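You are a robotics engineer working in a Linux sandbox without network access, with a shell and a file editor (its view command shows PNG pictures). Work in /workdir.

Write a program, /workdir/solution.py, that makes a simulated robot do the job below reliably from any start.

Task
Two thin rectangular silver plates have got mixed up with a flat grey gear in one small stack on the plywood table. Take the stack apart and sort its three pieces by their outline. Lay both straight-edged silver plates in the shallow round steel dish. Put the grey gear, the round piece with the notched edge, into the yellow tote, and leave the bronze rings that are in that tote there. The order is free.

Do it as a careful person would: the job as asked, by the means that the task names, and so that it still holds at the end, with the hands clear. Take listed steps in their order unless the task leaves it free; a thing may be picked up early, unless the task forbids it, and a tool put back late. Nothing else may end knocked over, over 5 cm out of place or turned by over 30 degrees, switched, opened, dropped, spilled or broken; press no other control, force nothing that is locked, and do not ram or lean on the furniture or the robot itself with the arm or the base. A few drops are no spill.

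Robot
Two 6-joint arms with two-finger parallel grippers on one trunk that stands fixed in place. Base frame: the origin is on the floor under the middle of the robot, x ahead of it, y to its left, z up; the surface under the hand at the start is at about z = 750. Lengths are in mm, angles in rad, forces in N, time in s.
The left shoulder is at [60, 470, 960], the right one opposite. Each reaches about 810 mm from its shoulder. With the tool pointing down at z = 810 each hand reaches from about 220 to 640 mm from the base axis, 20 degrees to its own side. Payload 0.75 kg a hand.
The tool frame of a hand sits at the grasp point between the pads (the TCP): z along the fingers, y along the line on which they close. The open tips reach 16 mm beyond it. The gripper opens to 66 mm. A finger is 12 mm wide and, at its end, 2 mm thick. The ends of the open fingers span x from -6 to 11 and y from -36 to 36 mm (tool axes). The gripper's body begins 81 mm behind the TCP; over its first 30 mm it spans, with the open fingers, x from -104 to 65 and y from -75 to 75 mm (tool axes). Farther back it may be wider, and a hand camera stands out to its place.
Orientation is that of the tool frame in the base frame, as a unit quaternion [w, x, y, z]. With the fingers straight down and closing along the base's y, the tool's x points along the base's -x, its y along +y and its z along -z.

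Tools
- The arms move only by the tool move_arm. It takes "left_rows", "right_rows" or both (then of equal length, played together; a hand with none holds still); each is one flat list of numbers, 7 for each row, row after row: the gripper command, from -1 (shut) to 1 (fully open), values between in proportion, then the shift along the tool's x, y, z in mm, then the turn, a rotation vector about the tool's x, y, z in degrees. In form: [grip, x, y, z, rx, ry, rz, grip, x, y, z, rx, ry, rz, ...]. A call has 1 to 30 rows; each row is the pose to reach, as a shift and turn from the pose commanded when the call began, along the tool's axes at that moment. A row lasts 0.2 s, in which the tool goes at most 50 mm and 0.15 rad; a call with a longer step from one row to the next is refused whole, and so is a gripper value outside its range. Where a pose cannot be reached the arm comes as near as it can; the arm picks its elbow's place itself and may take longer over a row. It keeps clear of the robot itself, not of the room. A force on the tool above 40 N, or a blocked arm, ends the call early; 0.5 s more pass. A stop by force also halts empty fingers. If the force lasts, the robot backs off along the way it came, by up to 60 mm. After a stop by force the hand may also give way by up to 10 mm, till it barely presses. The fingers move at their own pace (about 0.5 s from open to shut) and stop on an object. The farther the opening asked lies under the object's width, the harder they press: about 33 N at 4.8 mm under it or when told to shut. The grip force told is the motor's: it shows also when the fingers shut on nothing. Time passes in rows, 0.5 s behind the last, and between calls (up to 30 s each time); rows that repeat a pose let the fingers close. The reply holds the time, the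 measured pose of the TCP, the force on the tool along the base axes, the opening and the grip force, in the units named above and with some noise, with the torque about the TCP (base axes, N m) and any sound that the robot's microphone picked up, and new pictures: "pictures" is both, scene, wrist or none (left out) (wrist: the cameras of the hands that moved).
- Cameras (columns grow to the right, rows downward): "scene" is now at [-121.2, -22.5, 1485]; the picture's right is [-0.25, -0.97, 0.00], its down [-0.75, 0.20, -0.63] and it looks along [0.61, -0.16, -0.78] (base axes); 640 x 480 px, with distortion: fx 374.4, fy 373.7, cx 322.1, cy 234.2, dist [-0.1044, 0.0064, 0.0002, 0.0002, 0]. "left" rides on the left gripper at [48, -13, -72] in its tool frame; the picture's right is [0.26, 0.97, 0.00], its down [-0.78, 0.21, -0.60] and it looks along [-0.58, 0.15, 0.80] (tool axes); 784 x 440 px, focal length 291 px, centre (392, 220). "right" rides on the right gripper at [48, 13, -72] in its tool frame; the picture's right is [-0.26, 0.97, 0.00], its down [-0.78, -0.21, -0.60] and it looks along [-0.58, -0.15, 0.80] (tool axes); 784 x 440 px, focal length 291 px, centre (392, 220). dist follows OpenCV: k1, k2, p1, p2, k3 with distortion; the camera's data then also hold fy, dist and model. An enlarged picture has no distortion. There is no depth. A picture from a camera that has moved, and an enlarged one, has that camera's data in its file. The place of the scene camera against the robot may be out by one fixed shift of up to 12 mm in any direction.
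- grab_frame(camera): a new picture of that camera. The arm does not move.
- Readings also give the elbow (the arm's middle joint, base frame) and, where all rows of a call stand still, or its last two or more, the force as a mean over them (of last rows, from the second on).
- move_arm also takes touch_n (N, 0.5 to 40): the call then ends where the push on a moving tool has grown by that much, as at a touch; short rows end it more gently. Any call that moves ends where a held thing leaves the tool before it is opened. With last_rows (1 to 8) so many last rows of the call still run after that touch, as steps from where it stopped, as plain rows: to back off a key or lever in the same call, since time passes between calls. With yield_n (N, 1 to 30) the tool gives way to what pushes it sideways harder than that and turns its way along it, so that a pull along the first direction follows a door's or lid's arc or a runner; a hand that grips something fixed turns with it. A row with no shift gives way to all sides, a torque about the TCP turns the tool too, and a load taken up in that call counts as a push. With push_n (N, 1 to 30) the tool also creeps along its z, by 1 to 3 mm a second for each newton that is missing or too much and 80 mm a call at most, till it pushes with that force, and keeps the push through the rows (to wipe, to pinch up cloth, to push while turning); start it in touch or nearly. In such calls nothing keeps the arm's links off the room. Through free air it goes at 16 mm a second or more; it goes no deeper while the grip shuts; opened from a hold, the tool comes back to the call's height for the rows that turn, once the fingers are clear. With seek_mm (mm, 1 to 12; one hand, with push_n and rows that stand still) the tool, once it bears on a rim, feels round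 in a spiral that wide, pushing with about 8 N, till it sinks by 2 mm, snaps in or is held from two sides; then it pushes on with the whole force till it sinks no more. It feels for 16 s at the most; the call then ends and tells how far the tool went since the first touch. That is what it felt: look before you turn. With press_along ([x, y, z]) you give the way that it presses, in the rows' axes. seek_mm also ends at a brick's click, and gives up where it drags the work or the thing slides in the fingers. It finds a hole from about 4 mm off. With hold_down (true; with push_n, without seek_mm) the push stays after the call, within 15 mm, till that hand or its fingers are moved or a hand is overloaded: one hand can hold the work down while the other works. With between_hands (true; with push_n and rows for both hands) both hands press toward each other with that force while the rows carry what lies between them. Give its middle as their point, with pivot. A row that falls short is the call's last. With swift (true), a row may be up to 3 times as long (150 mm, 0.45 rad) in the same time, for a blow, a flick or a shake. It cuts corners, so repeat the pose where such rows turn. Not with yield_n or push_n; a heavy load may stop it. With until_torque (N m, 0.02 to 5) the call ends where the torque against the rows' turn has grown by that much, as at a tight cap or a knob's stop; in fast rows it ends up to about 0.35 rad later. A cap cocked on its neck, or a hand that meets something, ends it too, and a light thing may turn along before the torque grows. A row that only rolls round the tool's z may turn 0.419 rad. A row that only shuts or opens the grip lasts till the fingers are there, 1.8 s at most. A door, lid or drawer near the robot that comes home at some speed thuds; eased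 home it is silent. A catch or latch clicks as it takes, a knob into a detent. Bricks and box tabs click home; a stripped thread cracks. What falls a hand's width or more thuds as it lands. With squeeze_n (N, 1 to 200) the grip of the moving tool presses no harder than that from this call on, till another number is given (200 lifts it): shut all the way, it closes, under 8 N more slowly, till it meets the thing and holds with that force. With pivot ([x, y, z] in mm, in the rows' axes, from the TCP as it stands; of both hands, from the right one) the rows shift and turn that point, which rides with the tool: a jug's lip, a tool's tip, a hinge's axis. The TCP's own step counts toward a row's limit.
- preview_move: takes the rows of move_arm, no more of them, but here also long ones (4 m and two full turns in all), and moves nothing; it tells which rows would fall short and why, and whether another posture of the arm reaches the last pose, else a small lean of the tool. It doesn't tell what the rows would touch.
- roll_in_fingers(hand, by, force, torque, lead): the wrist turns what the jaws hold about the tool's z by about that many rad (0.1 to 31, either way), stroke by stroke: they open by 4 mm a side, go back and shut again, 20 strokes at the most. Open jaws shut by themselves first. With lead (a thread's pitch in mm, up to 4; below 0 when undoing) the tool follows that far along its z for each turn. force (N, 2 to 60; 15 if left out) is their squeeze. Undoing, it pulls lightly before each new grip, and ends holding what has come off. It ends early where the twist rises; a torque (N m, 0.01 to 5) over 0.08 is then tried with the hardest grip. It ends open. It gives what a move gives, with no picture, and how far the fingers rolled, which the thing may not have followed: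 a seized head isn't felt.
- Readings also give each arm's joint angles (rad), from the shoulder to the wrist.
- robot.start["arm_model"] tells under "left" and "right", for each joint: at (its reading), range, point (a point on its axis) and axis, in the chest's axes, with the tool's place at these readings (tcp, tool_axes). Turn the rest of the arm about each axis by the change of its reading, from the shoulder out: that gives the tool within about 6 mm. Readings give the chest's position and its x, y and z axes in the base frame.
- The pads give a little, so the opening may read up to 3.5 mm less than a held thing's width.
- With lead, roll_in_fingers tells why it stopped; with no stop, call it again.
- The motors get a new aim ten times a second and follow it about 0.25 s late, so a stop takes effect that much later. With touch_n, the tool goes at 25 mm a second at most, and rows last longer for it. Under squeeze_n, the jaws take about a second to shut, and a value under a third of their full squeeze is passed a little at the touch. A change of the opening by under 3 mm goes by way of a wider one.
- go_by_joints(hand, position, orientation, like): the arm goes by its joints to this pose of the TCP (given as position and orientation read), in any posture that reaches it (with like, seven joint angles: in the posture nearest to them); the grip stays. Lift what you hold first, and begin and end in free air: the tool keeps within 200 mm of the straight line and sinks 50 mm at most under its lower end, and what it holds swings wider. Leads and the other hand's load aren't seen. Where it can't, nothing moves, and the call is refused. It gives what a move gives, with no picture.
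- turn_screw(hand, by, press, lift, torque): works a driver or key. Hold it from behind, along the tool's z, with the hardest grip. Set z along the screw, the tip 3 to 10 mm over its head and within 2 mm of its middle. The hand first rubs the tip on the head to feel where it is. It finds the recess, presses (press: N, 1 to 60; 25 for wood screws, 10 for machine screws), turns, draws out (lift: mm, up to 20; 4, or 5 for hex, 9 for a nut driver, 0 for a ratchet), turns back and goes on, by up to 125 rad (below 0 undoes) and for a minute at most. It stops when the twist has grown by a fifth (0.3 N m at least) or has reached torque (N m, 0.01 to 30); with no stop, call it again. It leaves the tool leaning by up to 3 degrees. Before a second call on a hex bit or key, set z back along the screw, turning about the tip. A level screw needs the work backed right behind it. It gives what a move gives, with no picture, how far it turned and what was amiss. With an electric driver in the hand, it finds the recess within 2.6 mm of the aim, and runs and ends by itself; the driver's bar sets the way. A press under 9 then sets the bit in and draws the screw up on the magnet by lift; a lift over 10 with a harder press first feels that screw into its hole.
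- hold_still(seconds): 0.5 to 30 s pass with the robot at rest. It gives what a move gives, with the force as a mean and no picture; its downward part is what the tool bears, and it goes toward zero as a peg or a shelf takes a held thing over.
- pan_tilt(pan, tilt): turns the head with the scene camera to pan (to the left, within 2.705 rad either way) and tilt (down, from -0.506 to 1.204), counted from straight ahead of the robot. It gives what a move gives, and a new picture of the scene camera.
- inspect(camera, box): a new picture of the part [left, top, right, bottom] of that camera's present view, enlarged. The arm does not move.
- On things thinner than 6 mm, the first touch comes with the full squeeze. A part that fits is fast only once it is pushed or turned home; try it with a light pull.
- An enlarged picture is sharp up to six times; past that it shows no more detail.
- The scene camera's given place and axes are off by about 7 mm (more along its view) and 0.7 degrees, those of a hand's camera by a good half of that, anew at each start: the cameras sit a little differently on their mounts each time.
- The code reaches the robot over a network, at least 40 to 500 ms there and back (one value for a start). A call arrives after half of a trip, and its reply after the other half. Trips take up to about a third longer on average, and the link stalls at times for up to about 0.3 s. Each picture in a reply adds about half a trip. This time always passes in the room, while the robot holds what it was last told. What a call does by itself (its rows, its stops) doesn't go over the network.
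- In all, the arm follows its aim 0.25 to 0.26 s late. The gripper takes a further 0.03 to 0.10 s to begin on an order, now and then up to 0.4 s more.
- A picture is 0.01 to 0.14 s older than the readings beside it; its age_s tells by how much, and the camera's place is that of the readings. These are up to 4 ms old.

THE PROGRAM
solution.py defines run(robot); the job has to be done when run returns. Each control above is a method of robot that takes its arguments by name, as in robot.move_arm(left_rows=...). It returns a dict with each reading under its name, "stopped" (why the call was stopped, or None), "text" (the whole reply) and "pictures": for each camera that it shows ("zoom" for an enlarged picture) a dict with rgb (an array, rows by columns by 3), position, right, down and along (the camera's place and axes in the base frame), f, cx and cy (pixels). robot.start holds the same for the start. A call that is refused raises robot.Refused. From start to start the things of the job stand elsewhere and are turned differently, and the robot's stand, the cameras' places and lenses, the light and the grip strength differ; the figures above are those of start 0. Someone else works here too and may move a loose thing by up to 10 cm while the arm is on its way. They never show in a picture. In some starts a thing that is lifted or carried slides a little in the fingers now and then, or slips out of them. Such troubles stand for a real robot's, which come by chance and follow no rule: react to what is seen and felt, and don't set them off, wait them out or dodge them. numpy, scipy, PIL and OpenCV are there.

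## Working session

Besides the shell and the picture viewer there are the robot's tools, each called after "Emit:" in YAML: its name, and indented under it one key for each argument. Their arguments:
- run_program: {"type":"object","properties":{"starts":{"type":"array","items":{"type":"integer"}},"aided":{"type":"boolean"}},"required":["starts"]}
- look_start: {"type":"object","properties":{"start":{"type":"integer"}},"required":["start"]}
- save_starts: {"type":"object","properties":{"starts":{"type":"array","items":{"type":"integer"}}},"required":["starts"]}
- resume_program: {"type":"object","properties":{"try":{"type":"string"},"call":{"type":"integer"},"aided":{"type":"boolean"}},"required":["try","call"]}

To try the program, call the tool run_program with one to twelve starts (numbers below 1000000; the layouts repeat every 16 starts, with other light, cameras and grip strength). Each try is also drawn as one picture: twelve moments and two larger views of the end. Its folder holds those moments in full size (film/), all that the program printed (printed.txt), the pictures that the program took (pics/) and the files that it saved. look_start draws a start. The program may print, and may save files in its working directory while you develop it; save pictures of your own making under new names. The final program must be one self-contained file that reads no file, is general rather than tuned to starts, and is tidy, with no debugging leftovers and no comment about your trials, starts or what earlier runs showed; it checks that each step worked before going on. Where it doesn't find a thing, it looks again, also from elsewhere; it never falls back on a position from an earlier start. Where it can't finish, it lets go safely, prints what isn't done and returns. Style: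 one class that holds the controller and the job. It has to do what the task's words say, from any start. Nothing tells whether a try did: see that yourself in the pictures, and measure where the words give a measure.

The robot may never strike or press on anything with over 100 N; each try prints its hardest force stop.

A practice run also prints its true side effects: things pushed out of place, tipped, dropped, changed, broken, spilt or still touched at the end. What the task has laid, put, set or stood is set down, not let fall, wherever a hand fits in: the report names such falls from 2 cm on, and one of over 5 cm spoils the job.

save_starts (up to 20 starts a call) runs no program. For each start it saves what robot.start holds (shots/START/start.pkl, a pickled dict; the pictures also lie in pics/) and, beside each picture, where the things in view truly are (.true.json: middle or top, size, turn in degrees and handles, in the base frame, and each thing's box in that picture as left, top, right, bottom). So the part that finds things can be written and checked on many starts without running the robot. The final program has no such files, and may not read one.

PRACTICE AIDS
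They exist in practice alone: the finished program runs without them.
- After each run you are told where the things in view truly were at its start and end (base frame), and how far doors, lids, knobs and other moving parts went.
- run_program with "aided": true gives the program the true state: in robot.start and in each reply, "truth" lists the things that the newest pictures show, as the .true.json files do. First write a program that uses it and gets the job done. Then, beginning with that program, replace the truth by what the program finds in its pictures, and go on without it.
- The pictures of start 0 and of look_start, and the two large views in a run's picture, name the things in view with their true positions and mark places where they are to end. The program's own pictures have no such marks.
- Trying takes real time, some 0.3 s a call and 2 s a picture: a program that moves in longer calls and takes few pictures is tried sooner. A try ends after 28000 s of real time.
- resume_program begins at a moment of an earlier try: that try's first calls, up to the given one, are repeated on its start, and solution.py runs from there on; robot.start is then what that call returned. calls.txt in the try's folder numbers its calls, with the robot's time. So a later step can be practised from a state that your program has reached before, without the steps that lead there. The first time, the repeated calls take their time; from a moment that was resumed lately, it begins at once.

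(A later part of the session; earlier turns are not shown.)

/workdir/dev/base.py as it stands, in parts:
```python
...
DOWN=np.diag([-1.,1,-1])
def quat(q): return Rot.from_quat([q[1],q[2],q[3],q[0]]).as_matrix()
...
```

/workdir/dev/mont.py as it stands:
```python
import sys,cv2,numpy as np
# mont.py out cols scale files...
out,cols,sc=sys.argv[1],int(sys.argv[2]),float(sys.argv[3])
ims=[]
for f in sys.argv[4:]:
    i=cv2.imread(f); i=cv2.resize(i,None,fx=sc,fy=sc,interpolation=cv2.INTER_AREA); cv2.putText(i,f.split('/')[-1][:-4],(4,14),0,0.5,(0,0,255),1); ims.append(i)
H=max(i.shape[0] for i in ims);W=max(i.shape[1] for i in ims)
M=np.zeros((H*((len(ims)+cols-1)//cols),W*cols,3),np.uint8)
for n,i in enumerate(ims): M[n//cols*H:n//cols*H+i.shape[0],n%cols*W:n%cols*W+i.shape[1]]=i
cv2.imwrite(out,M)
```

Emit:
run_program:
  starts: [1]
  aided: true

```text
start 1: the program ran to its end; ended at 90 s after 76 calls; force stops 0; side effects: none; picture: runs/003_start1/film.png
truly, at the start (base frame, mm): lot plate middle [290.0, 50.0, 769.0], turned 0.0 degrees; steel parts dish middle [407.0, 230.0, 771.0], turned 22.0 degrees; spur gear middle [290.0, 50.0, 761.0], turned 0.0 degrees; odd parts tote middle [430.0, -169.0, 775.0], turned 13.0 degrees; lot plate middle [290.0, 50.0, 752.0], turned 0.0 degrees; bronze bush middle [388.0, -120.0, 760.0], turned 36.0 degrees; bronze bush middle [396.0, -177.0, 760.0], turned -10.0 degrees; bronze bush middle [448.0, -109.0, 760.0], turned -2.0 degrees; bronze bush middle [465.0, -161.0, 760.0], turned 7.0 degrees; coil bobbin middle [550.0, 280.0, 768.0], turned 0.0 degrees; bronze bush middle [414.0, -232.0, 760.0], turned 33.0 degrees; bronze bush middle [476.0, -215.0, 760.0], turned 0.0 degrees
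truly, at the end (base frame, mm): lot plate middle [290.0, 50.0, 769.0], turned 0.0 degrees; steel parts dish middle [407.0, 230.0, 771.0], turned 22.0 degrees; spur gear middle [290.0, 50.0, 761.0], turned 0.0 degrees; odd parts tote middle [430.0, -169.0, 775.0], turned 13.0 degrees; lot plate middle [290.0, 50.0, 752.0], turned 0.0 degrees; bronze bush middle [388.0, -120.0, 760.0], turned 36.0 degrees; bronze bush middle [448.0, -109.0, 760.0], turned -2.0 degrees; bronze bush middle [396.0, -177.0, 760.0], turned -10.0 degrees; bronze bush middle [465.0, -161.0, 760.0], turned 7.0 degrees; bronze bush middle [414.0, -232.0, 760.0], turned 33.0 degrees; bronze bush middle [476.0, -215.0, 760.0], turned 0.0 degrees; coil bobbin middle [550.0, 280.0, 768.0], turned 0.0 degrees
.] err [-1.5  1.7  2.7] rot [0.34 0.23 0.  ] F [-9.3, 16.0, 0.5] open 66.1 0.0 None
dx t 61.4 cmd [296.  50. 827.] err [-2.1  1.   2.7] rot [0.34 0.23 0.  ] F [-8.6, 15.2, 1.6] open 66.1 0.1 None
dx t 62.4 cmd [298.  50. 827.] err [-2.8  1.7  2.6] rot [0.34 0.23 0.  ] F [-9.7, 15.5, 1.4] open 66.1 0.0 None
dx t 63.4 cmd [300.  50. 827.] err [-2.2  1.3  3. ] rot [0.23 0.23 0.  ] F [-8.9, 16.1, 0.1] open 66.1 0.0 None
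dx t 64.4 cmd [302.  50. 827.] err [-2.2  1.2  3.4] rot [0.23 0.23 0.  ] F [-9.9, 15.4, 0.5] open 66.1 0.0 None
dx t 65.3 cmd [300.  50. 827.] err [0.  1.  3.4] rot [0.23 0.23 0.  ] F [-7.2, 12.1, 1.9] open 66.1 0.0 None
dx t 66.3 cmd [298.  50. 827.] err [1.6 0.7 3.3] rot [ 0.23  0.23 -0.11] F [0.9, 0.9, 2.7] open 66.1 0.0 None
dx t 67.2 cmd [296.  50. 827.] err [1.1 0.3 2.2] rot [ 0.34  0.23 -0.11] F [4.4, -7.4, 4.1] open 66.1 0.0 None
dx t 68.2 cmd [294.  50. 827.] err [1.7 0.7 0.8] rot [ 0.46  0.34 -0.11] F [5.6, -7.6, 1.9] open 66.1 0.0 None
dx t 69.2 cmd [292.  50. 827.] err [ 1.1  0.9 -0.6] rot [ 0.57  0.34 -0.11] F [5.6, -8.6, 1.3] open 66.1 0.0 None
dx t 70.1 cmd [290.  50. 827.] err [ 1.5  1.4 -1.5] rot [ 0.69  0.46 -0.11] F [6.0, -9.4, 1.5] open 66.1 0.0 None
near t 72.7 cmd [290.  50. 805.] err [ 1.7 -1.1  7. ] rot [-0.23  0.   -0.11] F [2.8, -3.3, 6.0] open 66.1 0.1 None
up t 77.8 cmd [290.  50. 900.] err [ -0.8   3.6 -15.7] rot [ 2.29  1.26 -0.11] F [0.1, 1.3, -9.1] open 66.1 0.0 None
up5 t 79.1 cmd [290.  50. 905.] err [ -1.    4.1 -16.7] rot [ 2.18  1.26 -0.11] F [-0.1, 1.1, -8.9] open 66.1 0.1 None
up5 t 80.5 cmd [290.  50. 910.] err [ -0.9   3.8 -16.2] rot [ 2.29  1.26 -0.11] F [-0.7, 0.6, -8.1] open 66.1 0.0 None
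up5 t 81.9 cmd [290.  50. 915.] err [ -1.   4. -16.] rot [ 2.29  1.26 -0.11] F [-0.6, 1.4, -9.4] open 66.1 0.0 None
up5 t 83.2 cmd [290.  50. 920.] err [ -0.9   3.8 -16.4] rot [ 2.29  1.26 -0.11] F [-1.0, 1.3, -9.4] open 66.1 0.1 None
up5 t 84.6 cmd [290.  50. 925.] err [ -0.5   3.4 -16.3] rot [ 2.29  1.26 -0.11] F [0.0, 1.2, -8.9] open 66.1 0.2 None
up5 t 86.0 cmd [290.  50. 930.] err [ -0.6   3.2 -16. ] rot [ 2.18  1.26 -0.11] F [2.7, -3.3, -7.4] open 66.1 0.1 None
up5 t 87.3 cmd [290.  50. 935.] err [ -0.8   3.4 -17.1] rot [ 2.29  1.26 -0.11] F [0.1, 0.7, -9.6] open 66.1 0.1 None
up5 t 88.7 cmd [290.  50. 940.] err [ -0.7   2.9 -16. ] rot [ 2.29  1.26 -0.11] F [-0.6, 1.8, -9.1] open 66.1 0.1 None
up5 t 90.1 cmd [290.  50. 945.] err [ -0.6   3.3 -15.9] rot [ 2.18  1.26 -0.11] F [-0.9, 1.1, -8.0] open 66.1 0.2 None
```

```bash
cd /workdir; cut -c1-200 runs/003_start1/printed.txt | head -52; cd runs/003_start1/pics; ls | grep png; python3 /workdir/dev/mont.py /workdir/m0.png 2 1 0*_left.png *zoom.png
```

```text
park t 3.1 cmd [ 250. -420. 1050.] err [ 2.8 -1.   3.5] rot [0.23 0.46 0.11] F [10.2, 3.4, 5.5] open 65.8 0.0 None
over t 5.5 cmd [290.  50. 900.] err [-1.   5.5  3.4] rot [ 0.57  0.46 -0.11] F [-7.6, 14.9, -0.1] open 66.1 0.1 None
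hold [289.2, 54.7, 903.2] [-7.6, 13.5, 0.5] [1.065, 0.483, 0.0, 1.408, 0.003, 1.262, 1.061]
hold [289.4, 54.2, 903.4] [-5.7, 12.3, 1.4] [1.065, 0.483, 0.0, 1.408, 0.003, 1.26, 1.061]
hold [289.4, 53.8, 903.6] [-6.1, 11.1, 0.8] [1.066, 0.485, 0.0, 1.407, 0.003, 1.26, 1.061]
down5 t 12.1 cmd [290.  50. 895.] err [0.4 1.9 6. ] rot [ 0.11  0.23 -0.11] F [-0.7, 2.7, 4.4] open 66.1 0.0 None
down5 t 13.5 cmd [290.  50. 890.] err [1.5 0.  6.4] rot [-0.11  0.11 -0.11] F [1.8, -1.9, 5.0] open 66.1 0.1 None
down5 t 14.8 cmd [290.  50. 885.] err [1.2 0.2 7.1] rot [-0.11  0.11 -0.11] F [1.3, -2.4, 6.5] open 66.1 0.2 None
down5 t 16.2 cmd [290.  50. 880.] err [ 1.2 -0.3  7.3] rot [-0.23  0.   -0.11] F [1.6, -3.1, 6.3] open 66.1 0.2 None
down5 t 17.6 cmd [290.  50. 875.] err [1.  0.1 7. ] rot [-0.23  0.11 -0.11] F [2.2, -4.0, 5.3] open 66.1 0.1 None
down5 t 19.0 cmd [290.  50. 870.] err [ 1.1 -0.3  6.8] rot [-0.23  0.11 -0.11] F [1.5, -2.8, 6.3] open 66.1 0.1 None
down5 t 20.3 cmd [290.  50. 865.] err [ 1.5 -0.6  7.1] rot [-0.11  0.11 -0.11] F [1.7, -2.2, 6.5] open 66.1 0.0 None
down5 t 21.7 cmd [290.  50. 860.] err [0.8 0.3 7.3] rot [-0.11  0.11 -0.11] F [2.4, -3.1, 6.4] open 66.1 0.0 None
down5 t 23.1 cmd [290.  50. 855.] err [ 0.8 -0.2  7.8] rot [-0.23  0.   -0.11] F [2.1, -3.0, 6.2] open 66.1 0.1 None
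down2 t 24.1 cmd [290.  50. 853.] err [ 1.  -0.2  7.9] rot [-0.23  0.   -0.11] F [1.9, -3.2, 5.2] open 66.1 0.1 None
down2 t 25.1 cmd [290.  50. 851.] err [0.6 0.4 6.1] rot [ 0.    0.11 -0.11] F [-0.1, -0.3, 5.3] open 66.1 0.0 None
down2 t 26.0 cmd [290.  50. 849.] err [0.3 0.2 6.7] rot [ 0.    0.11 -0.11] F [0.4, 0.6, 4.7] open 66.1 0.0 None
down2 t 27.0 cmd [290.  50. 847.] err [ 0.8 -0.1  6.8] rot [ 0.    0.11 -0.11] F [-0.1, 0.0, 4.4] open 66.1 0.0 None
down2 t 28.0 cmd [290.  50. 845.] err [ 0.9 -0.4  6.6] rot [-0.11  0.   -0.11] F [1.5, -2.5, 5.5] open 66.1 0.0 None
down2 t 28.9 cmd [290.  50. 843.] err [0.7 0.  6.4] rot [ 0.    0.11 -0.11] F [-0.2, 2.1, 5.4] open 66.1 0.0 None
down2 t 29.9 cmd [290.  50. 841.] err [ 0.9 -0.8  6.9] rot [-0.11  0.11 -0.11] F [1.7, -2.2, 5.6] open 66.1 0.1 None
down2 t 30.9 cmd [290.  50. 839.] err [ 0.9 -0.7  6.8] rot [-0.11  0.   -0.11] F [2.0, -3.3, 6.1] open 66.1 0.1 None
down2 t 31.9 cmd [290.  50. 837.] err [ 0.9 -0.9  7.7] rot [-0.11  0.   -0.11] F [1.9, -3.2, 5.8] open 66.1 0.1 None
down1 t 32.9 cmd [290.  50. 836.] err [ 1.  -0.9  7.2] rot [-0.11  0.   -0.23] F [2.9, -3.1, 5.7] open 66.1 0.1 None
down1 t 33.8 cmd [290.  50. 835.] err [ 1.1 -0.8  7.1] rot [-0.11  0.   -0.23] F [1.8, -3.3, 6.0] open 66.1 0.2 None
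down1 t 34.8 cmd [290.  50. 834.] err [ 1.  -0.6  7.8] rot [-0.11  0.11 -0.23] F [2.0, -2.3, 5.7] open 66.1 0.1 None
down1 t 35.8 cmd [290.  50. 833.] err [ 0.7 -0.4  6.7] rot [ 0.    0.11 -0.23] F [2.6, -4.3, 5.2] open 66.1 0.1 None
down1 t 36.7 cmd [290.  50. 832.] err [ 0.8 -0.5  7.3] rot [-0.11  0.11 -0.23] F [1.1, -4.1, 5.1] open 66.1 0.1 None
down1 t 37.7 cmd [290.  50. 831.] err [ 1.  -0.6  7.2] rot [-0.23  0.   -0.23] F [1.3, -3.0, 5.8] open 66.1 0.0 None
down1 t 38.6 cmd [290.  50. 830.] err [ 0.9 -0.9  7.2] rot [-0.23  0.   -0.23] F [1.8, -2.9, 5.8] open 66.1 0.1 None
down1 t 39.6 cmd [290.  50. 829.] err [ 0.8 -0.7  7.3] rot [-0.11  0.   -0.23] F [1.2, -1.5, 5.2] open 66.1 0.0 None
down1 t 40.6 cmd [290.  50. 828.] err [ 0.8 -0.5  7.3] rot [-0.11  0.   -0.23] F [1.0, -2.1, 4.9] open 66.1 0.0 None
down1 t 41.6 cmd [290.  50. 827.] err [ 1.  -0.5  6.8] rot [-0.11  0.   -0.23] F [0.7, -2.7, 5.3] open 66.1 0.0 None
hold [290.7, 49.7, 833.2] [1.8, -1.3, 4.2] [1.068, 0.588, 0.0, 1.482, 0.002, 1.072, 1.063]
hold [290.6, 50.0, 832.8] [-0.5, 0.1, 4.5] [1.068, 0.588, 0.0, 1.482, 0.002, 1.072, 1.063]
hold [290.6, 50.3, 832.5] [-1.2, 1.0, 3.8] [1.068, 0.59, 0.0, 1.484, 0.002, 1.072, 1.063]
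dy t 47.8 cmd [290.  52. 827.] err [ 0.  -0.4  3.5] rot [ 0.23  0.23 -0.11] F [2.0, -6.4, 3.1] open 66.1 0.1 None
dy t 48.8 cmd [290.  54. 827.] err [-0.4 -0.6  1.8] rot [ 0.46  0.34 -0.11] F [2.8, -7.3, 3.2] open 66.1 0.0 None
dy t 49.7 cmd [290.  56. 827.] err [-1.1 -0.2 -1.1] rot [0.69 0.46 0.  ] F [3.6, -9.3, 0.8] open 66.1 0.0 None
dy t 50.7 cmd [290.  58. 827.] err [-1.4  1.7 -4.4] rot [1.03 0.69 0.  ] F [5.7, -12.6, -0.5] open 66.1 0.1 None
dy t 51.7 cmd [290.  60. 827.] err [-1.9  2.3 -6.1] rot [1.26 0.8  0.  ] F [6.6, -13.0, -1.0] open 66.1 0.1 None
dy t 52.7 cmd [290.  62. 827.] err [-1.9  1.6 -7.5] rot [1.38 0.92 0.  ] F [7.3, -14.1, -1.6] open 66.1 0.1 None
dy t 53.7 cmd [290.  60. 827.] err [-1.8  3.7 -7.5] rot [1.38 0.92 0.  ] F [3.2, -6.8, -2.7] open 66.1 0.1 None
dy t 54.6 cmd [290.  58. 827.] err [-1.9  5.7 -7.3] rot [1.38 0.92 0.  ] F [-3.1, 7.2, -5.9] open 66.1 0.1 None
dy t 55.6 cmd [290.  56. 827.] err [-0.9  5.2 -5. ] rot [ 1.15  0.69 -0.11] F [-3.9, 9.8, -3.8] open 66.1 0.1 None
dy t 56.6 cmd [290.  54. 827.] err [ 0.   4.9 -2.1] rot [ 0.8   0.57 -0.11] F [-6.2, 12.2, -1.9] open 66.1 0.1 None
dy t 57.5 cmd [290.  52. 827.] err [-0.5  4.5 -0.3] rot [ 0.69  0.46 -0.11] F [-6.3, 12.9, 0.3] open 66.1 0.1 None
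dy t 58.5 cmd [290.  50. 827.] err [0.4 3.  3.1] rot [ 0.34  0.34 -0.11] F [-8.1, 15.2, 0.8] open 66.1 0.0 None
dx t 59.5 cmd [292.  50. 827.] err [-1.4  2.   3.4] rot [ 0.34  0.23 -0.11] F [-8.6, 14.9, 1.1] open 66.1 0.0 None
dx t 60.5 cmd [294.  50. 827.] err [-1.5  1.7  2.7] rot [0.34 0.23 0.  ] F [-9.3, 16.0, 0.5] open 66.1 0.0 None
dx t 61.4 cmd [296.  50. 827.] err [-2.1  1.   2.7] rot [0.34 0.23 0.  ] F [-8.6, 15.2, 1.6] open 66.1 0.1 None
dx t 62.4 cmd [298.  50. 827.] err [-2.8  1.7  2.6] rot [0.34 0.23 0.  ] F [-9.7, 15.5, 1.4] open 66.1 0.0 None
000_left.png
000_right.png
000_scene.png
073_left.png
074_zoom.png
075_zoom.png
077_zoom.png
078_zoom.png
079_zoom.png
```

View /workdir/m0.png

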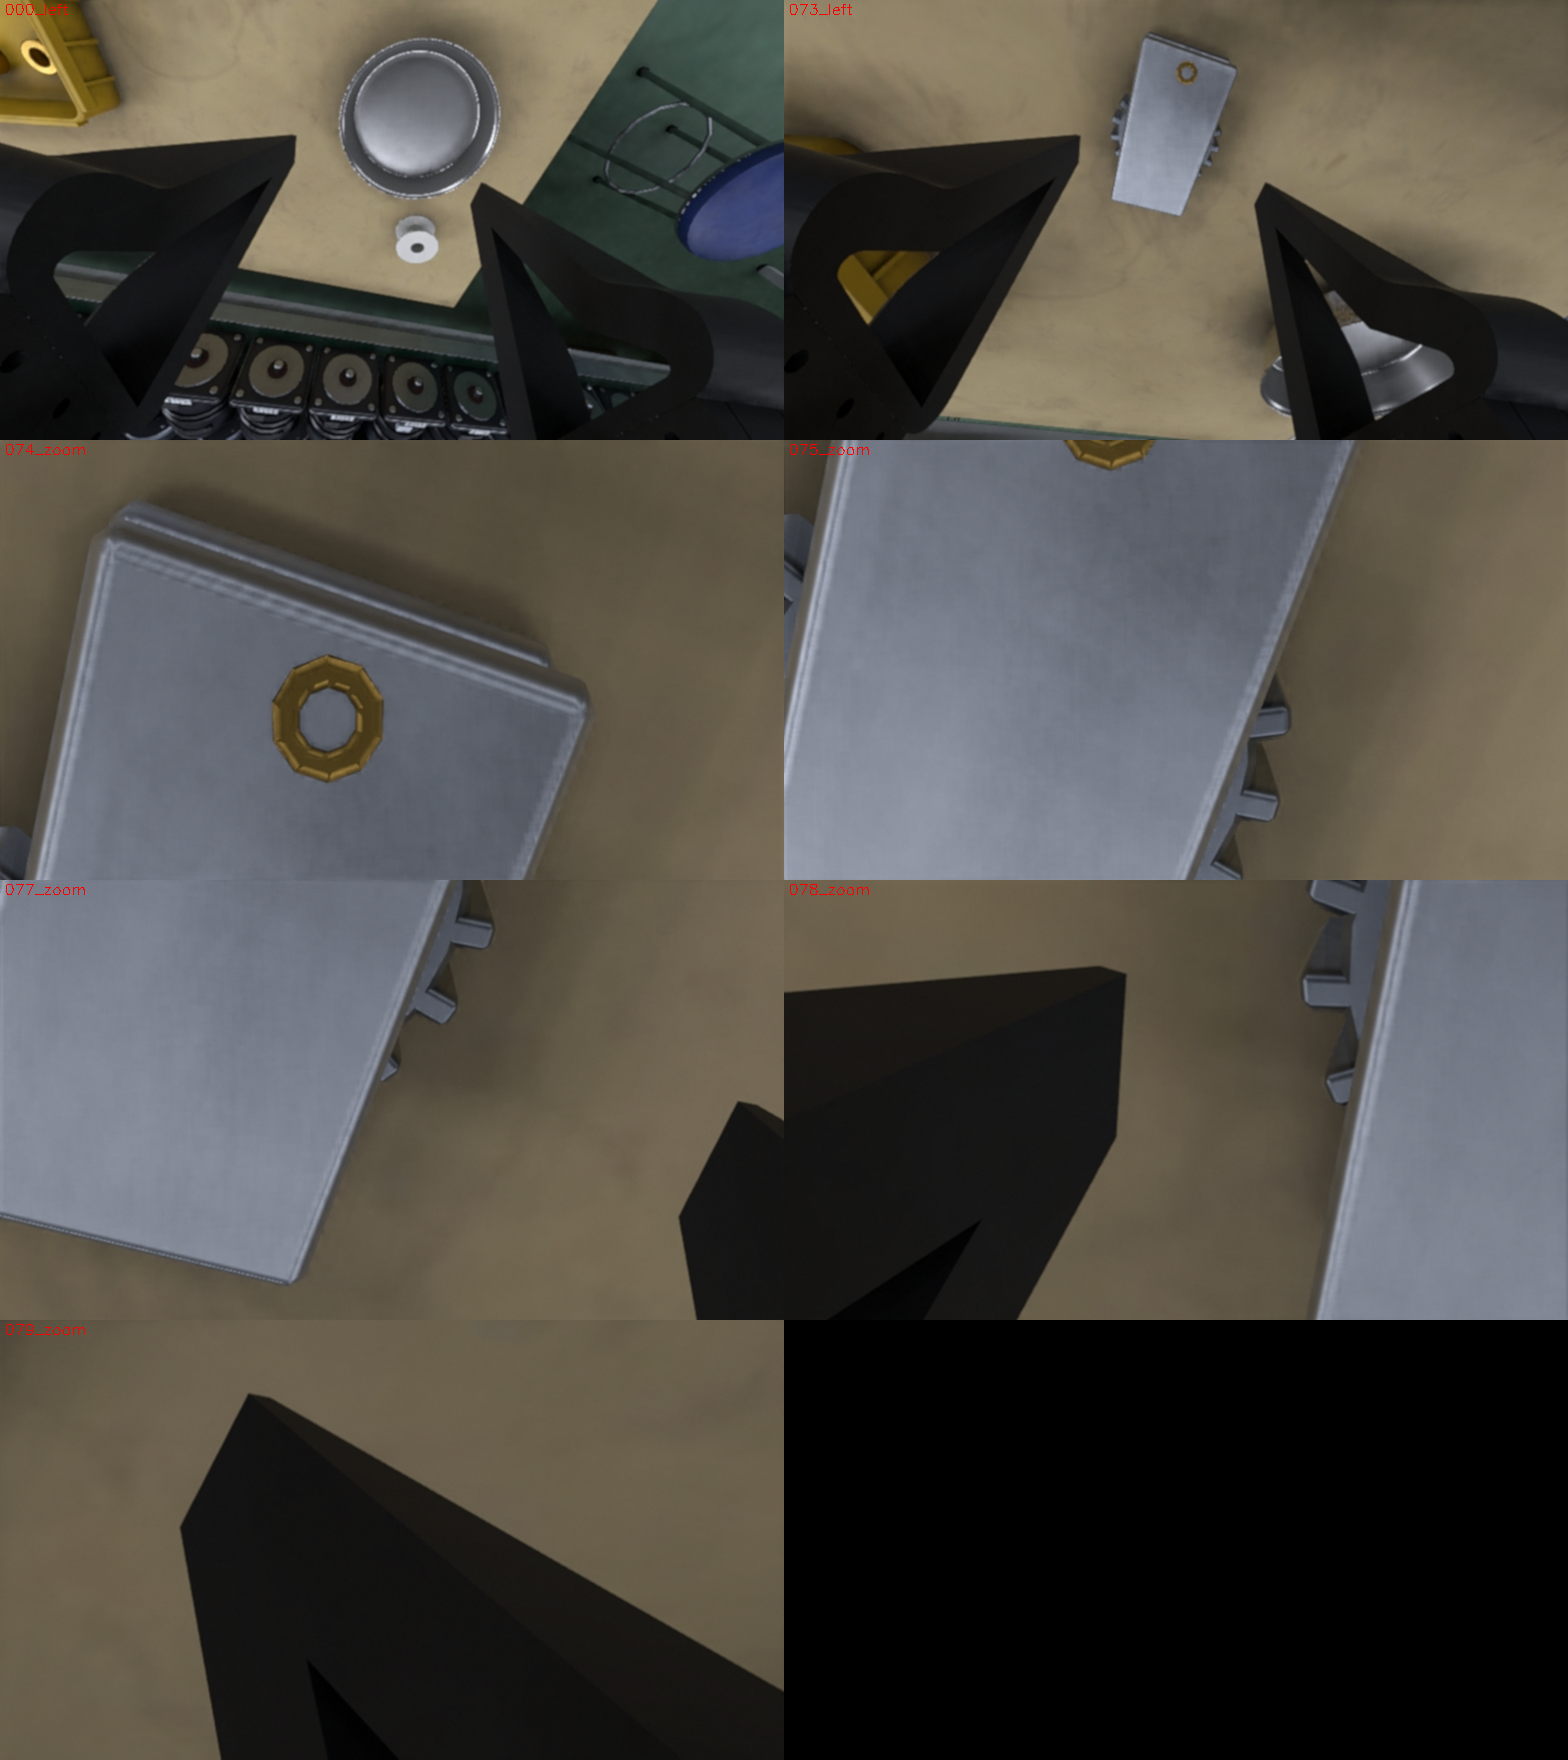

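```bash
cd /workdir; cat > dev/kin.py <<'EOF'
import numpy as np, pickle, re
from scipy.spatial.transform import Rotation as Rot
from base import *
J=[0,1,3,4,5,6]
class Kin:
    def __init__(s,start,h):
        m=start['arm_model'][h]; s.at=np.array(m['at'])[J]; s.pt=np.array(m['point'])[J]+[0,0,960]; s.ax=np.array(m['axis'])[J]; s.ax/=np.linalg.norm(s.ax,axis=1)[:,None]
        s.tcp=np.array(m['tcp'])+[0,0,960]; s.R=Rot.from_matrix(np.array(m['tool_axes']).T).as_matrix()
    def fk(s,q):
        R=np.eye(3);t=np.zeros(3);A=[];P=[]
        for i in range(6):
            A.append(R@s.ax[i]);P.append(R@s.pt[i]+t)
            Ri=Rot.from_rotvec(s.ax[i]*(q[i]-s.at[i])).as_matrix()
            t=R@(s.pt[i]-Ri@s.pt[i])+t; R=R@Ri
        p=R@s.tcp+t
        Jm=np.array([np.r_[np.cross(a,p-c),a] for a,c in zip(A,P)]).T
        return p,R@s.R,Jm
    def ik(s,p,R,q):
        q=np.array(q,float)
        for _ in range(30):
            a,A,Jm=s.fk(q); e=np.r_[p-a,Rot.from_matrix(R@A.T).as_rotvec()]
            q+=np.clip(np.linalg.solve(Jm,e),-.2,.2)
        return q
if __name__=='__main__':
    np.set_printoptions(precision=1,suppress=True,linewidth=200)
    st=pickle.load(open('/workdir/shots/1/start.pkl','rb')); k=Kin(st,'left')
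    log=[(t,r) for t,r in pickle.load(open('/workdir/runs/003_start1/log.pkl','rb')) if t not in('zoom','hold')]
    L=[l for l in open('/workdir/runs/003_start1/printed.txt') if ' cmd ' in l]
    for (t,r),l in list(zip(log,L))[1:]:
        c=np.array(re.search(r'cmd \[(.*?)\]',l).group(1).split(),float)
        q=np.array(r['left_joint angles'])[J]; p,R,_=k.fk(q)
        qc=k.ik(c,DOWN,q); q2=k.ik(np.array(r['left_position']),quat(r['left_orientation']),q)
        print(t,c,'fk-read',p-r['left_position'],'q-qc mrad',(q-qc)*1000,'qc',qc*1000)
EOF
cd dev; python3 kin.py
```

```text
over [290.  50. 900.] fk-read [-0.1  0.1 -0.1] q-qc mrad [ -4.6 -12.3   9.2   2.3  16.9  -7.5] qc [1069.6  494.3 1402.8    0.7 1245.1 1068.5]
down5 [290.  50. 895.] fk-read [-0.   0.1 -0.2] q-qc mrad [ -3.6 -10.   -3.8   2.3  16.6  -5.5] qc [1069.6  500.  1410.8    0.7 1231.4 1068.5]
down5 [290.  50. 890.] fk-read [-0.2  0.4  0.1] q-qc mrad [ -3.6  -6.9 -11.4   2.3  18.2  -5.5] qc [1069.6  505.9 1418.4    0.7 1217.8 1068.5]
down5 [290.  50. 885.] fk-read [0.1 0.  0.1] q-qc mrad [ -3.6  -8.  -11.8   2.3  18.7  -5.5] qc [1069.6  512.  1425.8    0.7 1204.3 1068.5]
down5 [290.  50. 880.] fk-read [0.2 0.5 0. ] q-qc mrad [ -3.6  -8.3 -11.9   2.3  19.   -5.5] qc [1069.6  518.3 1432.9    0.7 1191.  1068.5]
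down5 [290.  50. 875.] fk-read [ 0.5 -0.1 -0.3] q-qc mrad [ -3.6  -7.9 -10.6   2.3  16.3  -5.5] qc [1069.6  524.9 1439.6    0.7 1177.7 1068.5]
down5 [290.  50. 870.] fk-read [ 0.4  0.3 -0.1] q-qc mrad [ -3.6  -7.6 -11.1   2.3  17.5  -5.5] qc [1069.6  531.6 1446.1    0.7 1164.5 1068.5]
down5 [290.  50. 865.] fk-read [0.3 0.1 0.4] q-qc mrad [ -3.6  -7.5 -14.2   2.3  19.6  -5.5] qc [1069.6  538.5 1452.2    0.7 1151.4 1068.5]
down5 [290.  50. 860.] fk-read [ 0.5 -0.   0.5] q-qc mrad [ -3.6 -11.6  -8.1   2.3  16.5  -5.5] qc [1069.6  545.6 1458.1    0.7 1138.5 1068.5]
down5 [290.  50. 855.] fk-read [ 0.4  0.6 -0. ] q-qc mrad [ -3.6 -11.9  -7.6   2.3  17.4  -5.4] qc [1069.6  552.9 1463.6    0.7 1125.6 1068.4]
down2 [290.  50. 853.] fk-read [ 0.5  0.1 -0. ] q-qc mrad [ -3.6 -10.9  -9.8   2.3  17.5  -5.4] qc [1069.6  555.9 1465.8    0.7 1120.5 1068.4]
down2 [290.  50. 851.] fk-read [-0.3 -0.3 -0. ] q-qc mrad [-1.6 -8.9 -6.9  2.3 15.6 -5.4] qc [1069.6  558.9 1467.9    0.7 1115.4 1068.4]
down2 [290.  50. 849.] fk-read [ 0.1 -0.2 -0. ] q-qc mrad [-1.6 -8.9 -8.9  2.3 18.6 -5.4] qc [1069.6  561.9 1469.9    0.7 1110.4 1068.4]
down2 [290.  50. 847.] fk-read [-0.4  0.2 -0.6] q-qc mrad [-1.6 -7.9 -8.9  2.3 18.7 -5.4] qc [1069.6  564.9 1471.9    0.7 1105.3 1068.4]
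down2 [290.  50. 845.] fk-read [-0.5  0.3 -0.2] q-qc mrad [-1.6 -9.  -7.8  2.3 16.7 -5.4] qc [1069.6  568.  1473.8    0.7 1100.3 1068.4]
down2 [290.  50. 843.] fk-read [-0.2 -0.1 -0.4] q-qc mrad [-1.6 -7.1 -9.8  2.3 18.7 -5.4] qc [1069.6  571.1 1475.8    0.7 1095.3 1068.4]
down2 [290.  50. 841.] fk-read [ 0.1 -0.3  0.7] q-qc mrad [ -1.6  -9.3 -11.6   2.3  17.7  -5.4] qc [1069.6  574.3 1477.6    0.7 1090.3 1068.4]
down2 [290.  50. 839.] fk-read [ 0.  -0.3  0.3] q-qc mrad [ -1.6  -8.5 -11.4   2.3  17.7  -5.4] qc [1069.6  577.5 1479.4    0.7 1085.3 1068.4]
down2 [290.  50. 837.] fk-read [-0.1  0.2 -0.1] q-qc mrad [ -1.6  -9.7 -11.2   2.3  19.7  -5.4] qc [1069.6  580.7 1481.2    0.7 1080.3 1068.4]
down1 [290.  50. 836.] fk-read [-0.  -0.1  0.7] q-qc mrad [ -1.6 -10.3 -11.1   2.3  18.2  -5.4] qc [1069.6  582.3 1482.1    0.7 1077.8 1068.4]
down1 [290.  50. 835.] fk-read [-0.3  0.1  0.3] q-qc mrad [-1.6 -9.9 -9.9  2.3 17.6 -5.4] qc [1069.6  583.9 1482.9    0.7 1075.4 1068.4]
down1 [290.  50. 834.] fk-read [-0.3  0.1 -0.4] q-qc mrad [ -1.6  -9.5 -10.7   2.3  20.1  -5.4] qc [1069.6  585.5 1483.7    0.7 1072.9 1068.4]
down1 [290.  50. 833.] fk-read [-0.1 -0.   0.2] q-qc mrad [-1.6 -9.1 -9.6  2.3 18.6 -5.4] qc [1069.6  587.1 1484.6    0.7 1070.4 1068.4]
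down1 [290.  50. 832.] fk-read [-0.2  0.1  0.1] q-qc mrad [ -1.6 -10.8  -8.4   2.3  18.   -5.4] qc [1069.6  588.8 1485.4    0.7 1068.  1068.4]
down1 [290.  50. 831.] fk-read [-0.1 -0.4  0.7] q-qc mrad [ -1.6 -11.4  -9.2   2.3  16.5  -5.4] qc [1069.6  590.4 1486.2    0.7 1065.5 1068.4]
down1 [290.  50. 830.] fk-read [-0.2  0.3 -0.5] q-qc mrad [-1.6 -9.1 -9.   2.3 16.9 -5.4] qc [1069.6  592.1 1487.     0.7 1063.1 1068.4]
down1 [290.  50. 829.] fk-read [ 0.  -0.1  0.4] q-qc mrad [ -1.6 -10.7  -9.8   2.3  18.4  -5.4] qc [1069.6  593.7 1487.8    0.7 1060.6 1068.4]
down1 [290.  50. 828.] fk-read [-0.  -0.1 -0.1] q-qc mrad [ -1.6 -10.4  -8.6   2.3  16.8  -5.4] qc [1069.6  595.4 1488.6    0.7 1058.2 1068.4]
down1 [290.  50. 827.] fk-read [-0.1 -0.1 -0. ] q-qc mrad [-1.6 -9.1 -9.3  1.3 17.2 -5.4] qc [1069.6  597.1 1489.3    0.7 1055.8 1068.4]
dy [290.  52. 827.] fk-read [-0.  -0.5 -0. ] q-qc mrad [ 0.4 -1.9 -9.8  1.3 14.6 -3.4] qc [1067.6  591.9 1498.8    0.7 1051.4 1066.4]
dy [290.  54. 827.] fk-read [ 0.1  0.2 -0.2] q-qc mrad [  0.4   3.2 -12.2   1.3  17.8  -1.3] qc [1065.6  586.8 1508.2    0.7 1047.2 1064.3]
dy [290.  56. 827.] fk-read [-0.   0.3  0.2] q-qc mrad [  1.5   8.3 -11.6   1.3  18.1   0.7] qc [1063.5  581.7 1517.6    0.7 1042.9 1062.3]
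dy [290.  58. 827.] fk-read [ 0.5 -0.2  0.4] q-qc mrad [-0.5 13.4 -8.8  1.3 15.3 -1.2] qc [1061.5  576.6 1526.8    0.7 1038.7 1060.2]
dy [290.  60. 827.] fk-read [ 0.6 -0.1 -0.2] q-qc mrad [-0.4 18.5 -9.   1.3 16.4 -0.1] qc [1059.4  571.5 1536.     0.7 1034.6 1058.1]
dy [290.  62. 827.] fk-read [-0.1 -0.2 -0.1] q-qc mrad [  1.7  23.5 -13.2   1.3  18.5  -0.1] qc [1057.3  566.5 1545.2    0.7 1030.5 1056.1]
dy [290.  60. 827.] fk-read [-0.2 -0.2  0.3] q-qc mrad [-0.4 16.5 -2.   1.3 12.4 -2.1] qc [1059.4  571.5 1536.     0.7 1034.6 1058.1]
dy [290.  58. 827.] fk-read [-0.3  0.1  0.2] q-qc mrad [-2.5 11.4  7.2  1.3 10.3 -4.2] qc [1061.5  576.6 1526.8    0.7 1038.7 1060.2]
dy [290.  56. 827.] fk-read [0.2 0.  0.4] q-qc mrad [-4.5  6.3  6.4  1.3  9.1 -6.3] qc [1063.5  581.7 1517.6    0.7 1042.9 1062.3]
dy [290.  54. 827.] fk-read [ 0.6 -0.   0.3] q-qc mrad [-6.6  1.2  4.8  1.3 10.8 -6.3] qc [1065.6  586.8 1508.2    0.7 1047.2 1064.3]
dy [290.  52. 827.] fk-read [ 0.3 -0.1  0.3] q-qc mrad [-4.6 -3.9  7.2  1.3  9.6 -5.4] qc [1067.6  591.9 1498.8    0.7 1051.4 1066.4]
dy [290.  50. 827.] fk-read [ 0.3 -0.1  0.5] q-qc mrad [-4.6 -9.1  2.7  1.3 12.2 -7.4] qc [1069.6  597.1 1489.3    0.7 1055.8 1068.4]
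dx [292.  50. 827.] fk-read [ 0.  -0.   0.1] q-qc mrad [ 0.1 -9.9  4.9  1.3  9.9 -3.7] qc [1065.9  599.9 1484.1    0.7 1058.1 1064.7]
dx [294.  50. 827.] fk-read [ 0.1 -0.3  0.2] q-qc mrad [ 0.7 -7.8  3.2  1.3  9.4 -0.1] qc [1062.3  602.8 1478.8    0.7 1060.6 1061.1]
dx [296.  50. 827.] fk-read [-0.2  0.4 -0.4] q-qc mrad [ 2.3 -6.7  3.6  1.3 10.   0.5] qc [1058.7  605.7 1473.4    0.7 1063.  1057.5]
dx [298.  50. 827.] fk-read [ 0.  -0.1 -0.3] q-qc mrad [ 2.9 -8.7  7.   1.3  7.5  2.1] qc [1055.1  608.7 1468.     0.7 1065.5 1053.9]
dx [300.  50. 827.] fk-read [-0.2  0.  -0.2] q-qc mrad [ 2.5 -7.6  3.4  1.3 11.   1.7] qc [1051.5  611.6 1462.6    0.7 1068.  1050.3]
dx [302.  50. 827.] fk-read [-0.4 -0.2 -0.3] q-qc mrad [ 3.1 -8.6  3.9  1.3  9.5  0.3] qc [1047.9  614.6 1457.1    0.7 1070.5 1046.7]
dx [300.  50. 827.] fk-read [-0.4 -0.3  0.3] q-qc mrad [-0.5 -5.6 -3.6  1.3 14.  -3.3] qc [1051.5  611.6 1462.6    0.7 1068.  1050.3]
dx [298.  50. 827.] fk-read [-0.1  0.1 -0.1] q-qc mrad [-4.1 -1.7 -9.   1.3 16.5 -6.9] qc [1055.1  608.7 1468.     0.7 1065.5 1053.9]
dx [296.  50. 827.] fk-read [-0.1  0.  -0.1] q-qc mrad [ -2.7   1.3 -10.4   1.3  16.   -5.5] qc [1058.7  605.7 1473.4    0.7 1063.  1057.5]
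dx [294.  50. 827.] fk-read [-0.3  0.6  0. ] q-qc mrad [ -4.3   4.2 -10.8   1.3  18.4  -7.1] qc [1062.3  602.8 1478.8    0.7 1060.6 1061.1]
dx [292.  50. 827.] fk-read [-0.3  0.1  0.1] q-qc mrad [ -2.9   7.1 -11.1   1.3  16.9  -5.7] qc [1065.9  599.9 1484.1    0.7 1058.1 1064.7]
dx [290.  50. 827.] fk-read [-0. -0. -0.] q-qc mrad [ -4.6   9.9 -12.3   1.3  17.2  -7.4] qc [1069.6  597.1 1489.3    0.7 1055.8 1068.4]
near [290.  50. 805.] fk-read [ 0.5  0.3 -0. ] q-qc mrad [ -3.6  -8.6 -11.2   1.3  17.6  -5.3] qc [1069.6  635.6 1503.2    0.7 1003.4 1068.3]
up [290.  50. 900.] fk-read [ 0.3  0.3 -0.1] q-qc mrad [-3.6 37.7 -7.8  1.3 16.9 -3.5] qc [1069.6  494.3 1402.8    0.7 1245.1 1068.5]
up5 [290.  50. 905.] fk-read [ 0.2  0.5 -0.2] q-qc mrad [-3.6 35.2  0.5  1.3 10.1 -3.6] qc [1069.6  488.8 1394.5    0.7 1258.9 1068.6]
up5 [290.  50. 910.] fk-read [ 0.4  0.1 -0.1] q-qc mrad [-3.6 36.5 -3.9  1.3 13.2 -3.6] qc [1069.6  483.5 1385.9    0.7 1272.8 1068.6]
up5 [290.  50. 915.] fk-read [ 0.5 -0.   0.1] q-qc mrad [-3.6 34.6 -1.9  1.3 12.1 -3.6] qc [1069.6  478.4 1376.9    0.7 1286.9 1068.6]
up5 [290.  50. 920.] fk-read [0.4 0.1 0.2] q-qc mrad [-3.6 34.5 -0.6  1.3 11.  -3.6] qc [1069.6  473.5 1367.6    0.7 1301.  1068.6]
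up5 [290.  50. 925.] fk-read [0.3 0.  0.2] q-qc mrad [-3.6 35.1 -2.   1.3 10.8 -3.6] qc [1069.6  468.9 1358.     0.7 1315.2 1068.6]
up5 [290.  50. 930.] fk-read [ 0.5 -0.   0.2] q-qc mrad [-3.6 34.5 -2.1  1.3 10.4 -3.6] qc [1069.6  464.5 1348.1    0.7 1329.6 1068.6]
up5 [290.  50. 935.] fk-read [-0.5 -0.1 -0.2] q-qc mrad [-1.6 35.7  1.2  1.3 10.  -3.6] qc [1069.6  460.3 1337.8    0.7 1344.  1068.6]
up5 [290.  50. 940.] fk-read [-0.4  0.1 -0.3] q-qc mrad [-1.6 35.6 -2.1  1.3 13.4 -3.6] qc [1069.6  456.4 1327.1    0.7 1358.6 1068.6]
up5 [290.  50. 945.] fk-read [-0.5 -0.2  0.6] q-qc mrad [-1.6 32.3 -0.1  1.3 12.7 -3.6] qc [1069.6  452.7 1316.1    0.7 1373.3 1068.6]
```

```bash
cd /workdir; cat > dev/tips.py <<'EOF'
import numpy as np, cv2, pickle
from base import *
np.set_printoptions(precision=2,suppress=True,linewidth=200)
def rays(p,uv):
    uv=np.atleast_2d(uv).astype(float); M=np.array([p['right'],p['down'],p['along']])
    return np.c_[(uv[:,0]-p['cx'])/p['f'],(uv[:,1]-p['cy'])/p['f'],np.ones(len(uv))]@M
# camera in the tool frame, as given
for s in (0,1,2):
    st=pickle.load(open(f'/workdir/shots/{s}/start.pkl','rb'))
    for h in('left','right'):
        p=st['pictures'][h]; R=quat(st[h+'_orientation']); t=np.array(st[h+'_position'])
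        print(s,h,R.T@(p['position']-t),R.T@p['right'],R.T@p['down'],R.T@p['along'])
out=[]
for s in range(16):
    st=pickle.load(open(f'/workdir/shots/{s}/start.pkl','rb'))
    for h in('left','right'):
        out.append(cv2.resize(st['pictures'][h]['rgb'][100:260,230:560,::-1],None,fx=1,fy=1))
cv2.imwrite('/workdir/m0.png',np.vstack([np.hstack(out[i*4:i*4+4]) for i in range(8)]))
log=pickle.load(open('/workdir/runs/003_start1/log.pkl','rb'))
Z=[r['pictures']['zoom'] for t,r in log if t=='zoom']; r=[r for t,r in log if t=='near'][0]
R=quat(r['left_orientation']); t=np.array(r['left_position'])
for z in Z[3:]:
    g=z['rgb'].astype(float).mean(2); m=(g<50).astype(np.uint8)
    c=max(cv2.findContours(m,cv2.RETR_EXTERNAL,cv2.CHAIN_APPROX_NONE)[0],key=len)
    a=cv2.approxPolyDP(c,2,True)[:,0]; d=rays(z,a)@R; o=R.T@(z['position']-t)
    for u,dd in zip(a,d): print(u,o+dd*(16-o[2])/dd[2])
print(Z[0].keys(), [r.keys() for t,r in log if t=='zoom'][0])
EOF
cd dev; python3 tips.py
```

```text
0 left [ 48.58 -11.77 -72.54] [0.26 0.97 0.  ] [-0.77  0.21 -0.6 ] [-0.58  0.15  0.8 ]
0 right [ 49.56  12.46 -72.68] [-0.26  0.97  0.  ] [-0.78 -0.2  -0.6 ] [-0.58 -0.15  0.8 ]
1 left [ 47.86 -12.81 -72.92] [ 0.26  0.97 -0.  ] [-0.78  0.21 -0.6 ] [-0.58  0.15  0.8 ]
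1 right [ 48.34  13.97 -72.45] [-0.26  0.97 -0.  ] [-0.78 -0.21 -0.6 ] [-0.58 -0.15  0.8 ]
2 left [ 47.88 -12.62 -72.82] [0.26 0.97 0.  ] [-0.78  0.21 -0.6 ] [-0.58  0.15  0.8 ]
2 right [ 48.74  13.77 -72.75] [-0.26  0.97  0.  ] [-0.78 -0.2  -0.6 ] [-0.58 -0.15  0.8 ]
[340  93] [  8.73 -32.54  16.  ]
[311  86] [  8.73 -34.    16.  ]
[  0 113] [  3.18 -49.48  16.  ]
[  0 439] [-17.38 -50.38  16.  ]
[233 438] [-13.86 -37.22  16.  ]
[331 257] [ -0.71 -32.41  16.  ]
[248  74] [ 8.14 30.07 16.  ]
[180 207] [-1.28 30.03 16.  ]
[221 439] [-17.71  40.25  16.  ]
[783 439] [-8.25 76.54 16.  ]
[783 371] [-3.17 73.   16.  ]
[277  82] [ 8.08 31.9  16.  ]
dict_keys(['position', 'right', 'down', 'along', 'f', 'cx', 'cy', 'age_s', 'rgb']) dict_keys(['stopped', 'text', '5.23 times; it has an f, cx and cy of its own', 'truth', 'pictures'])
```

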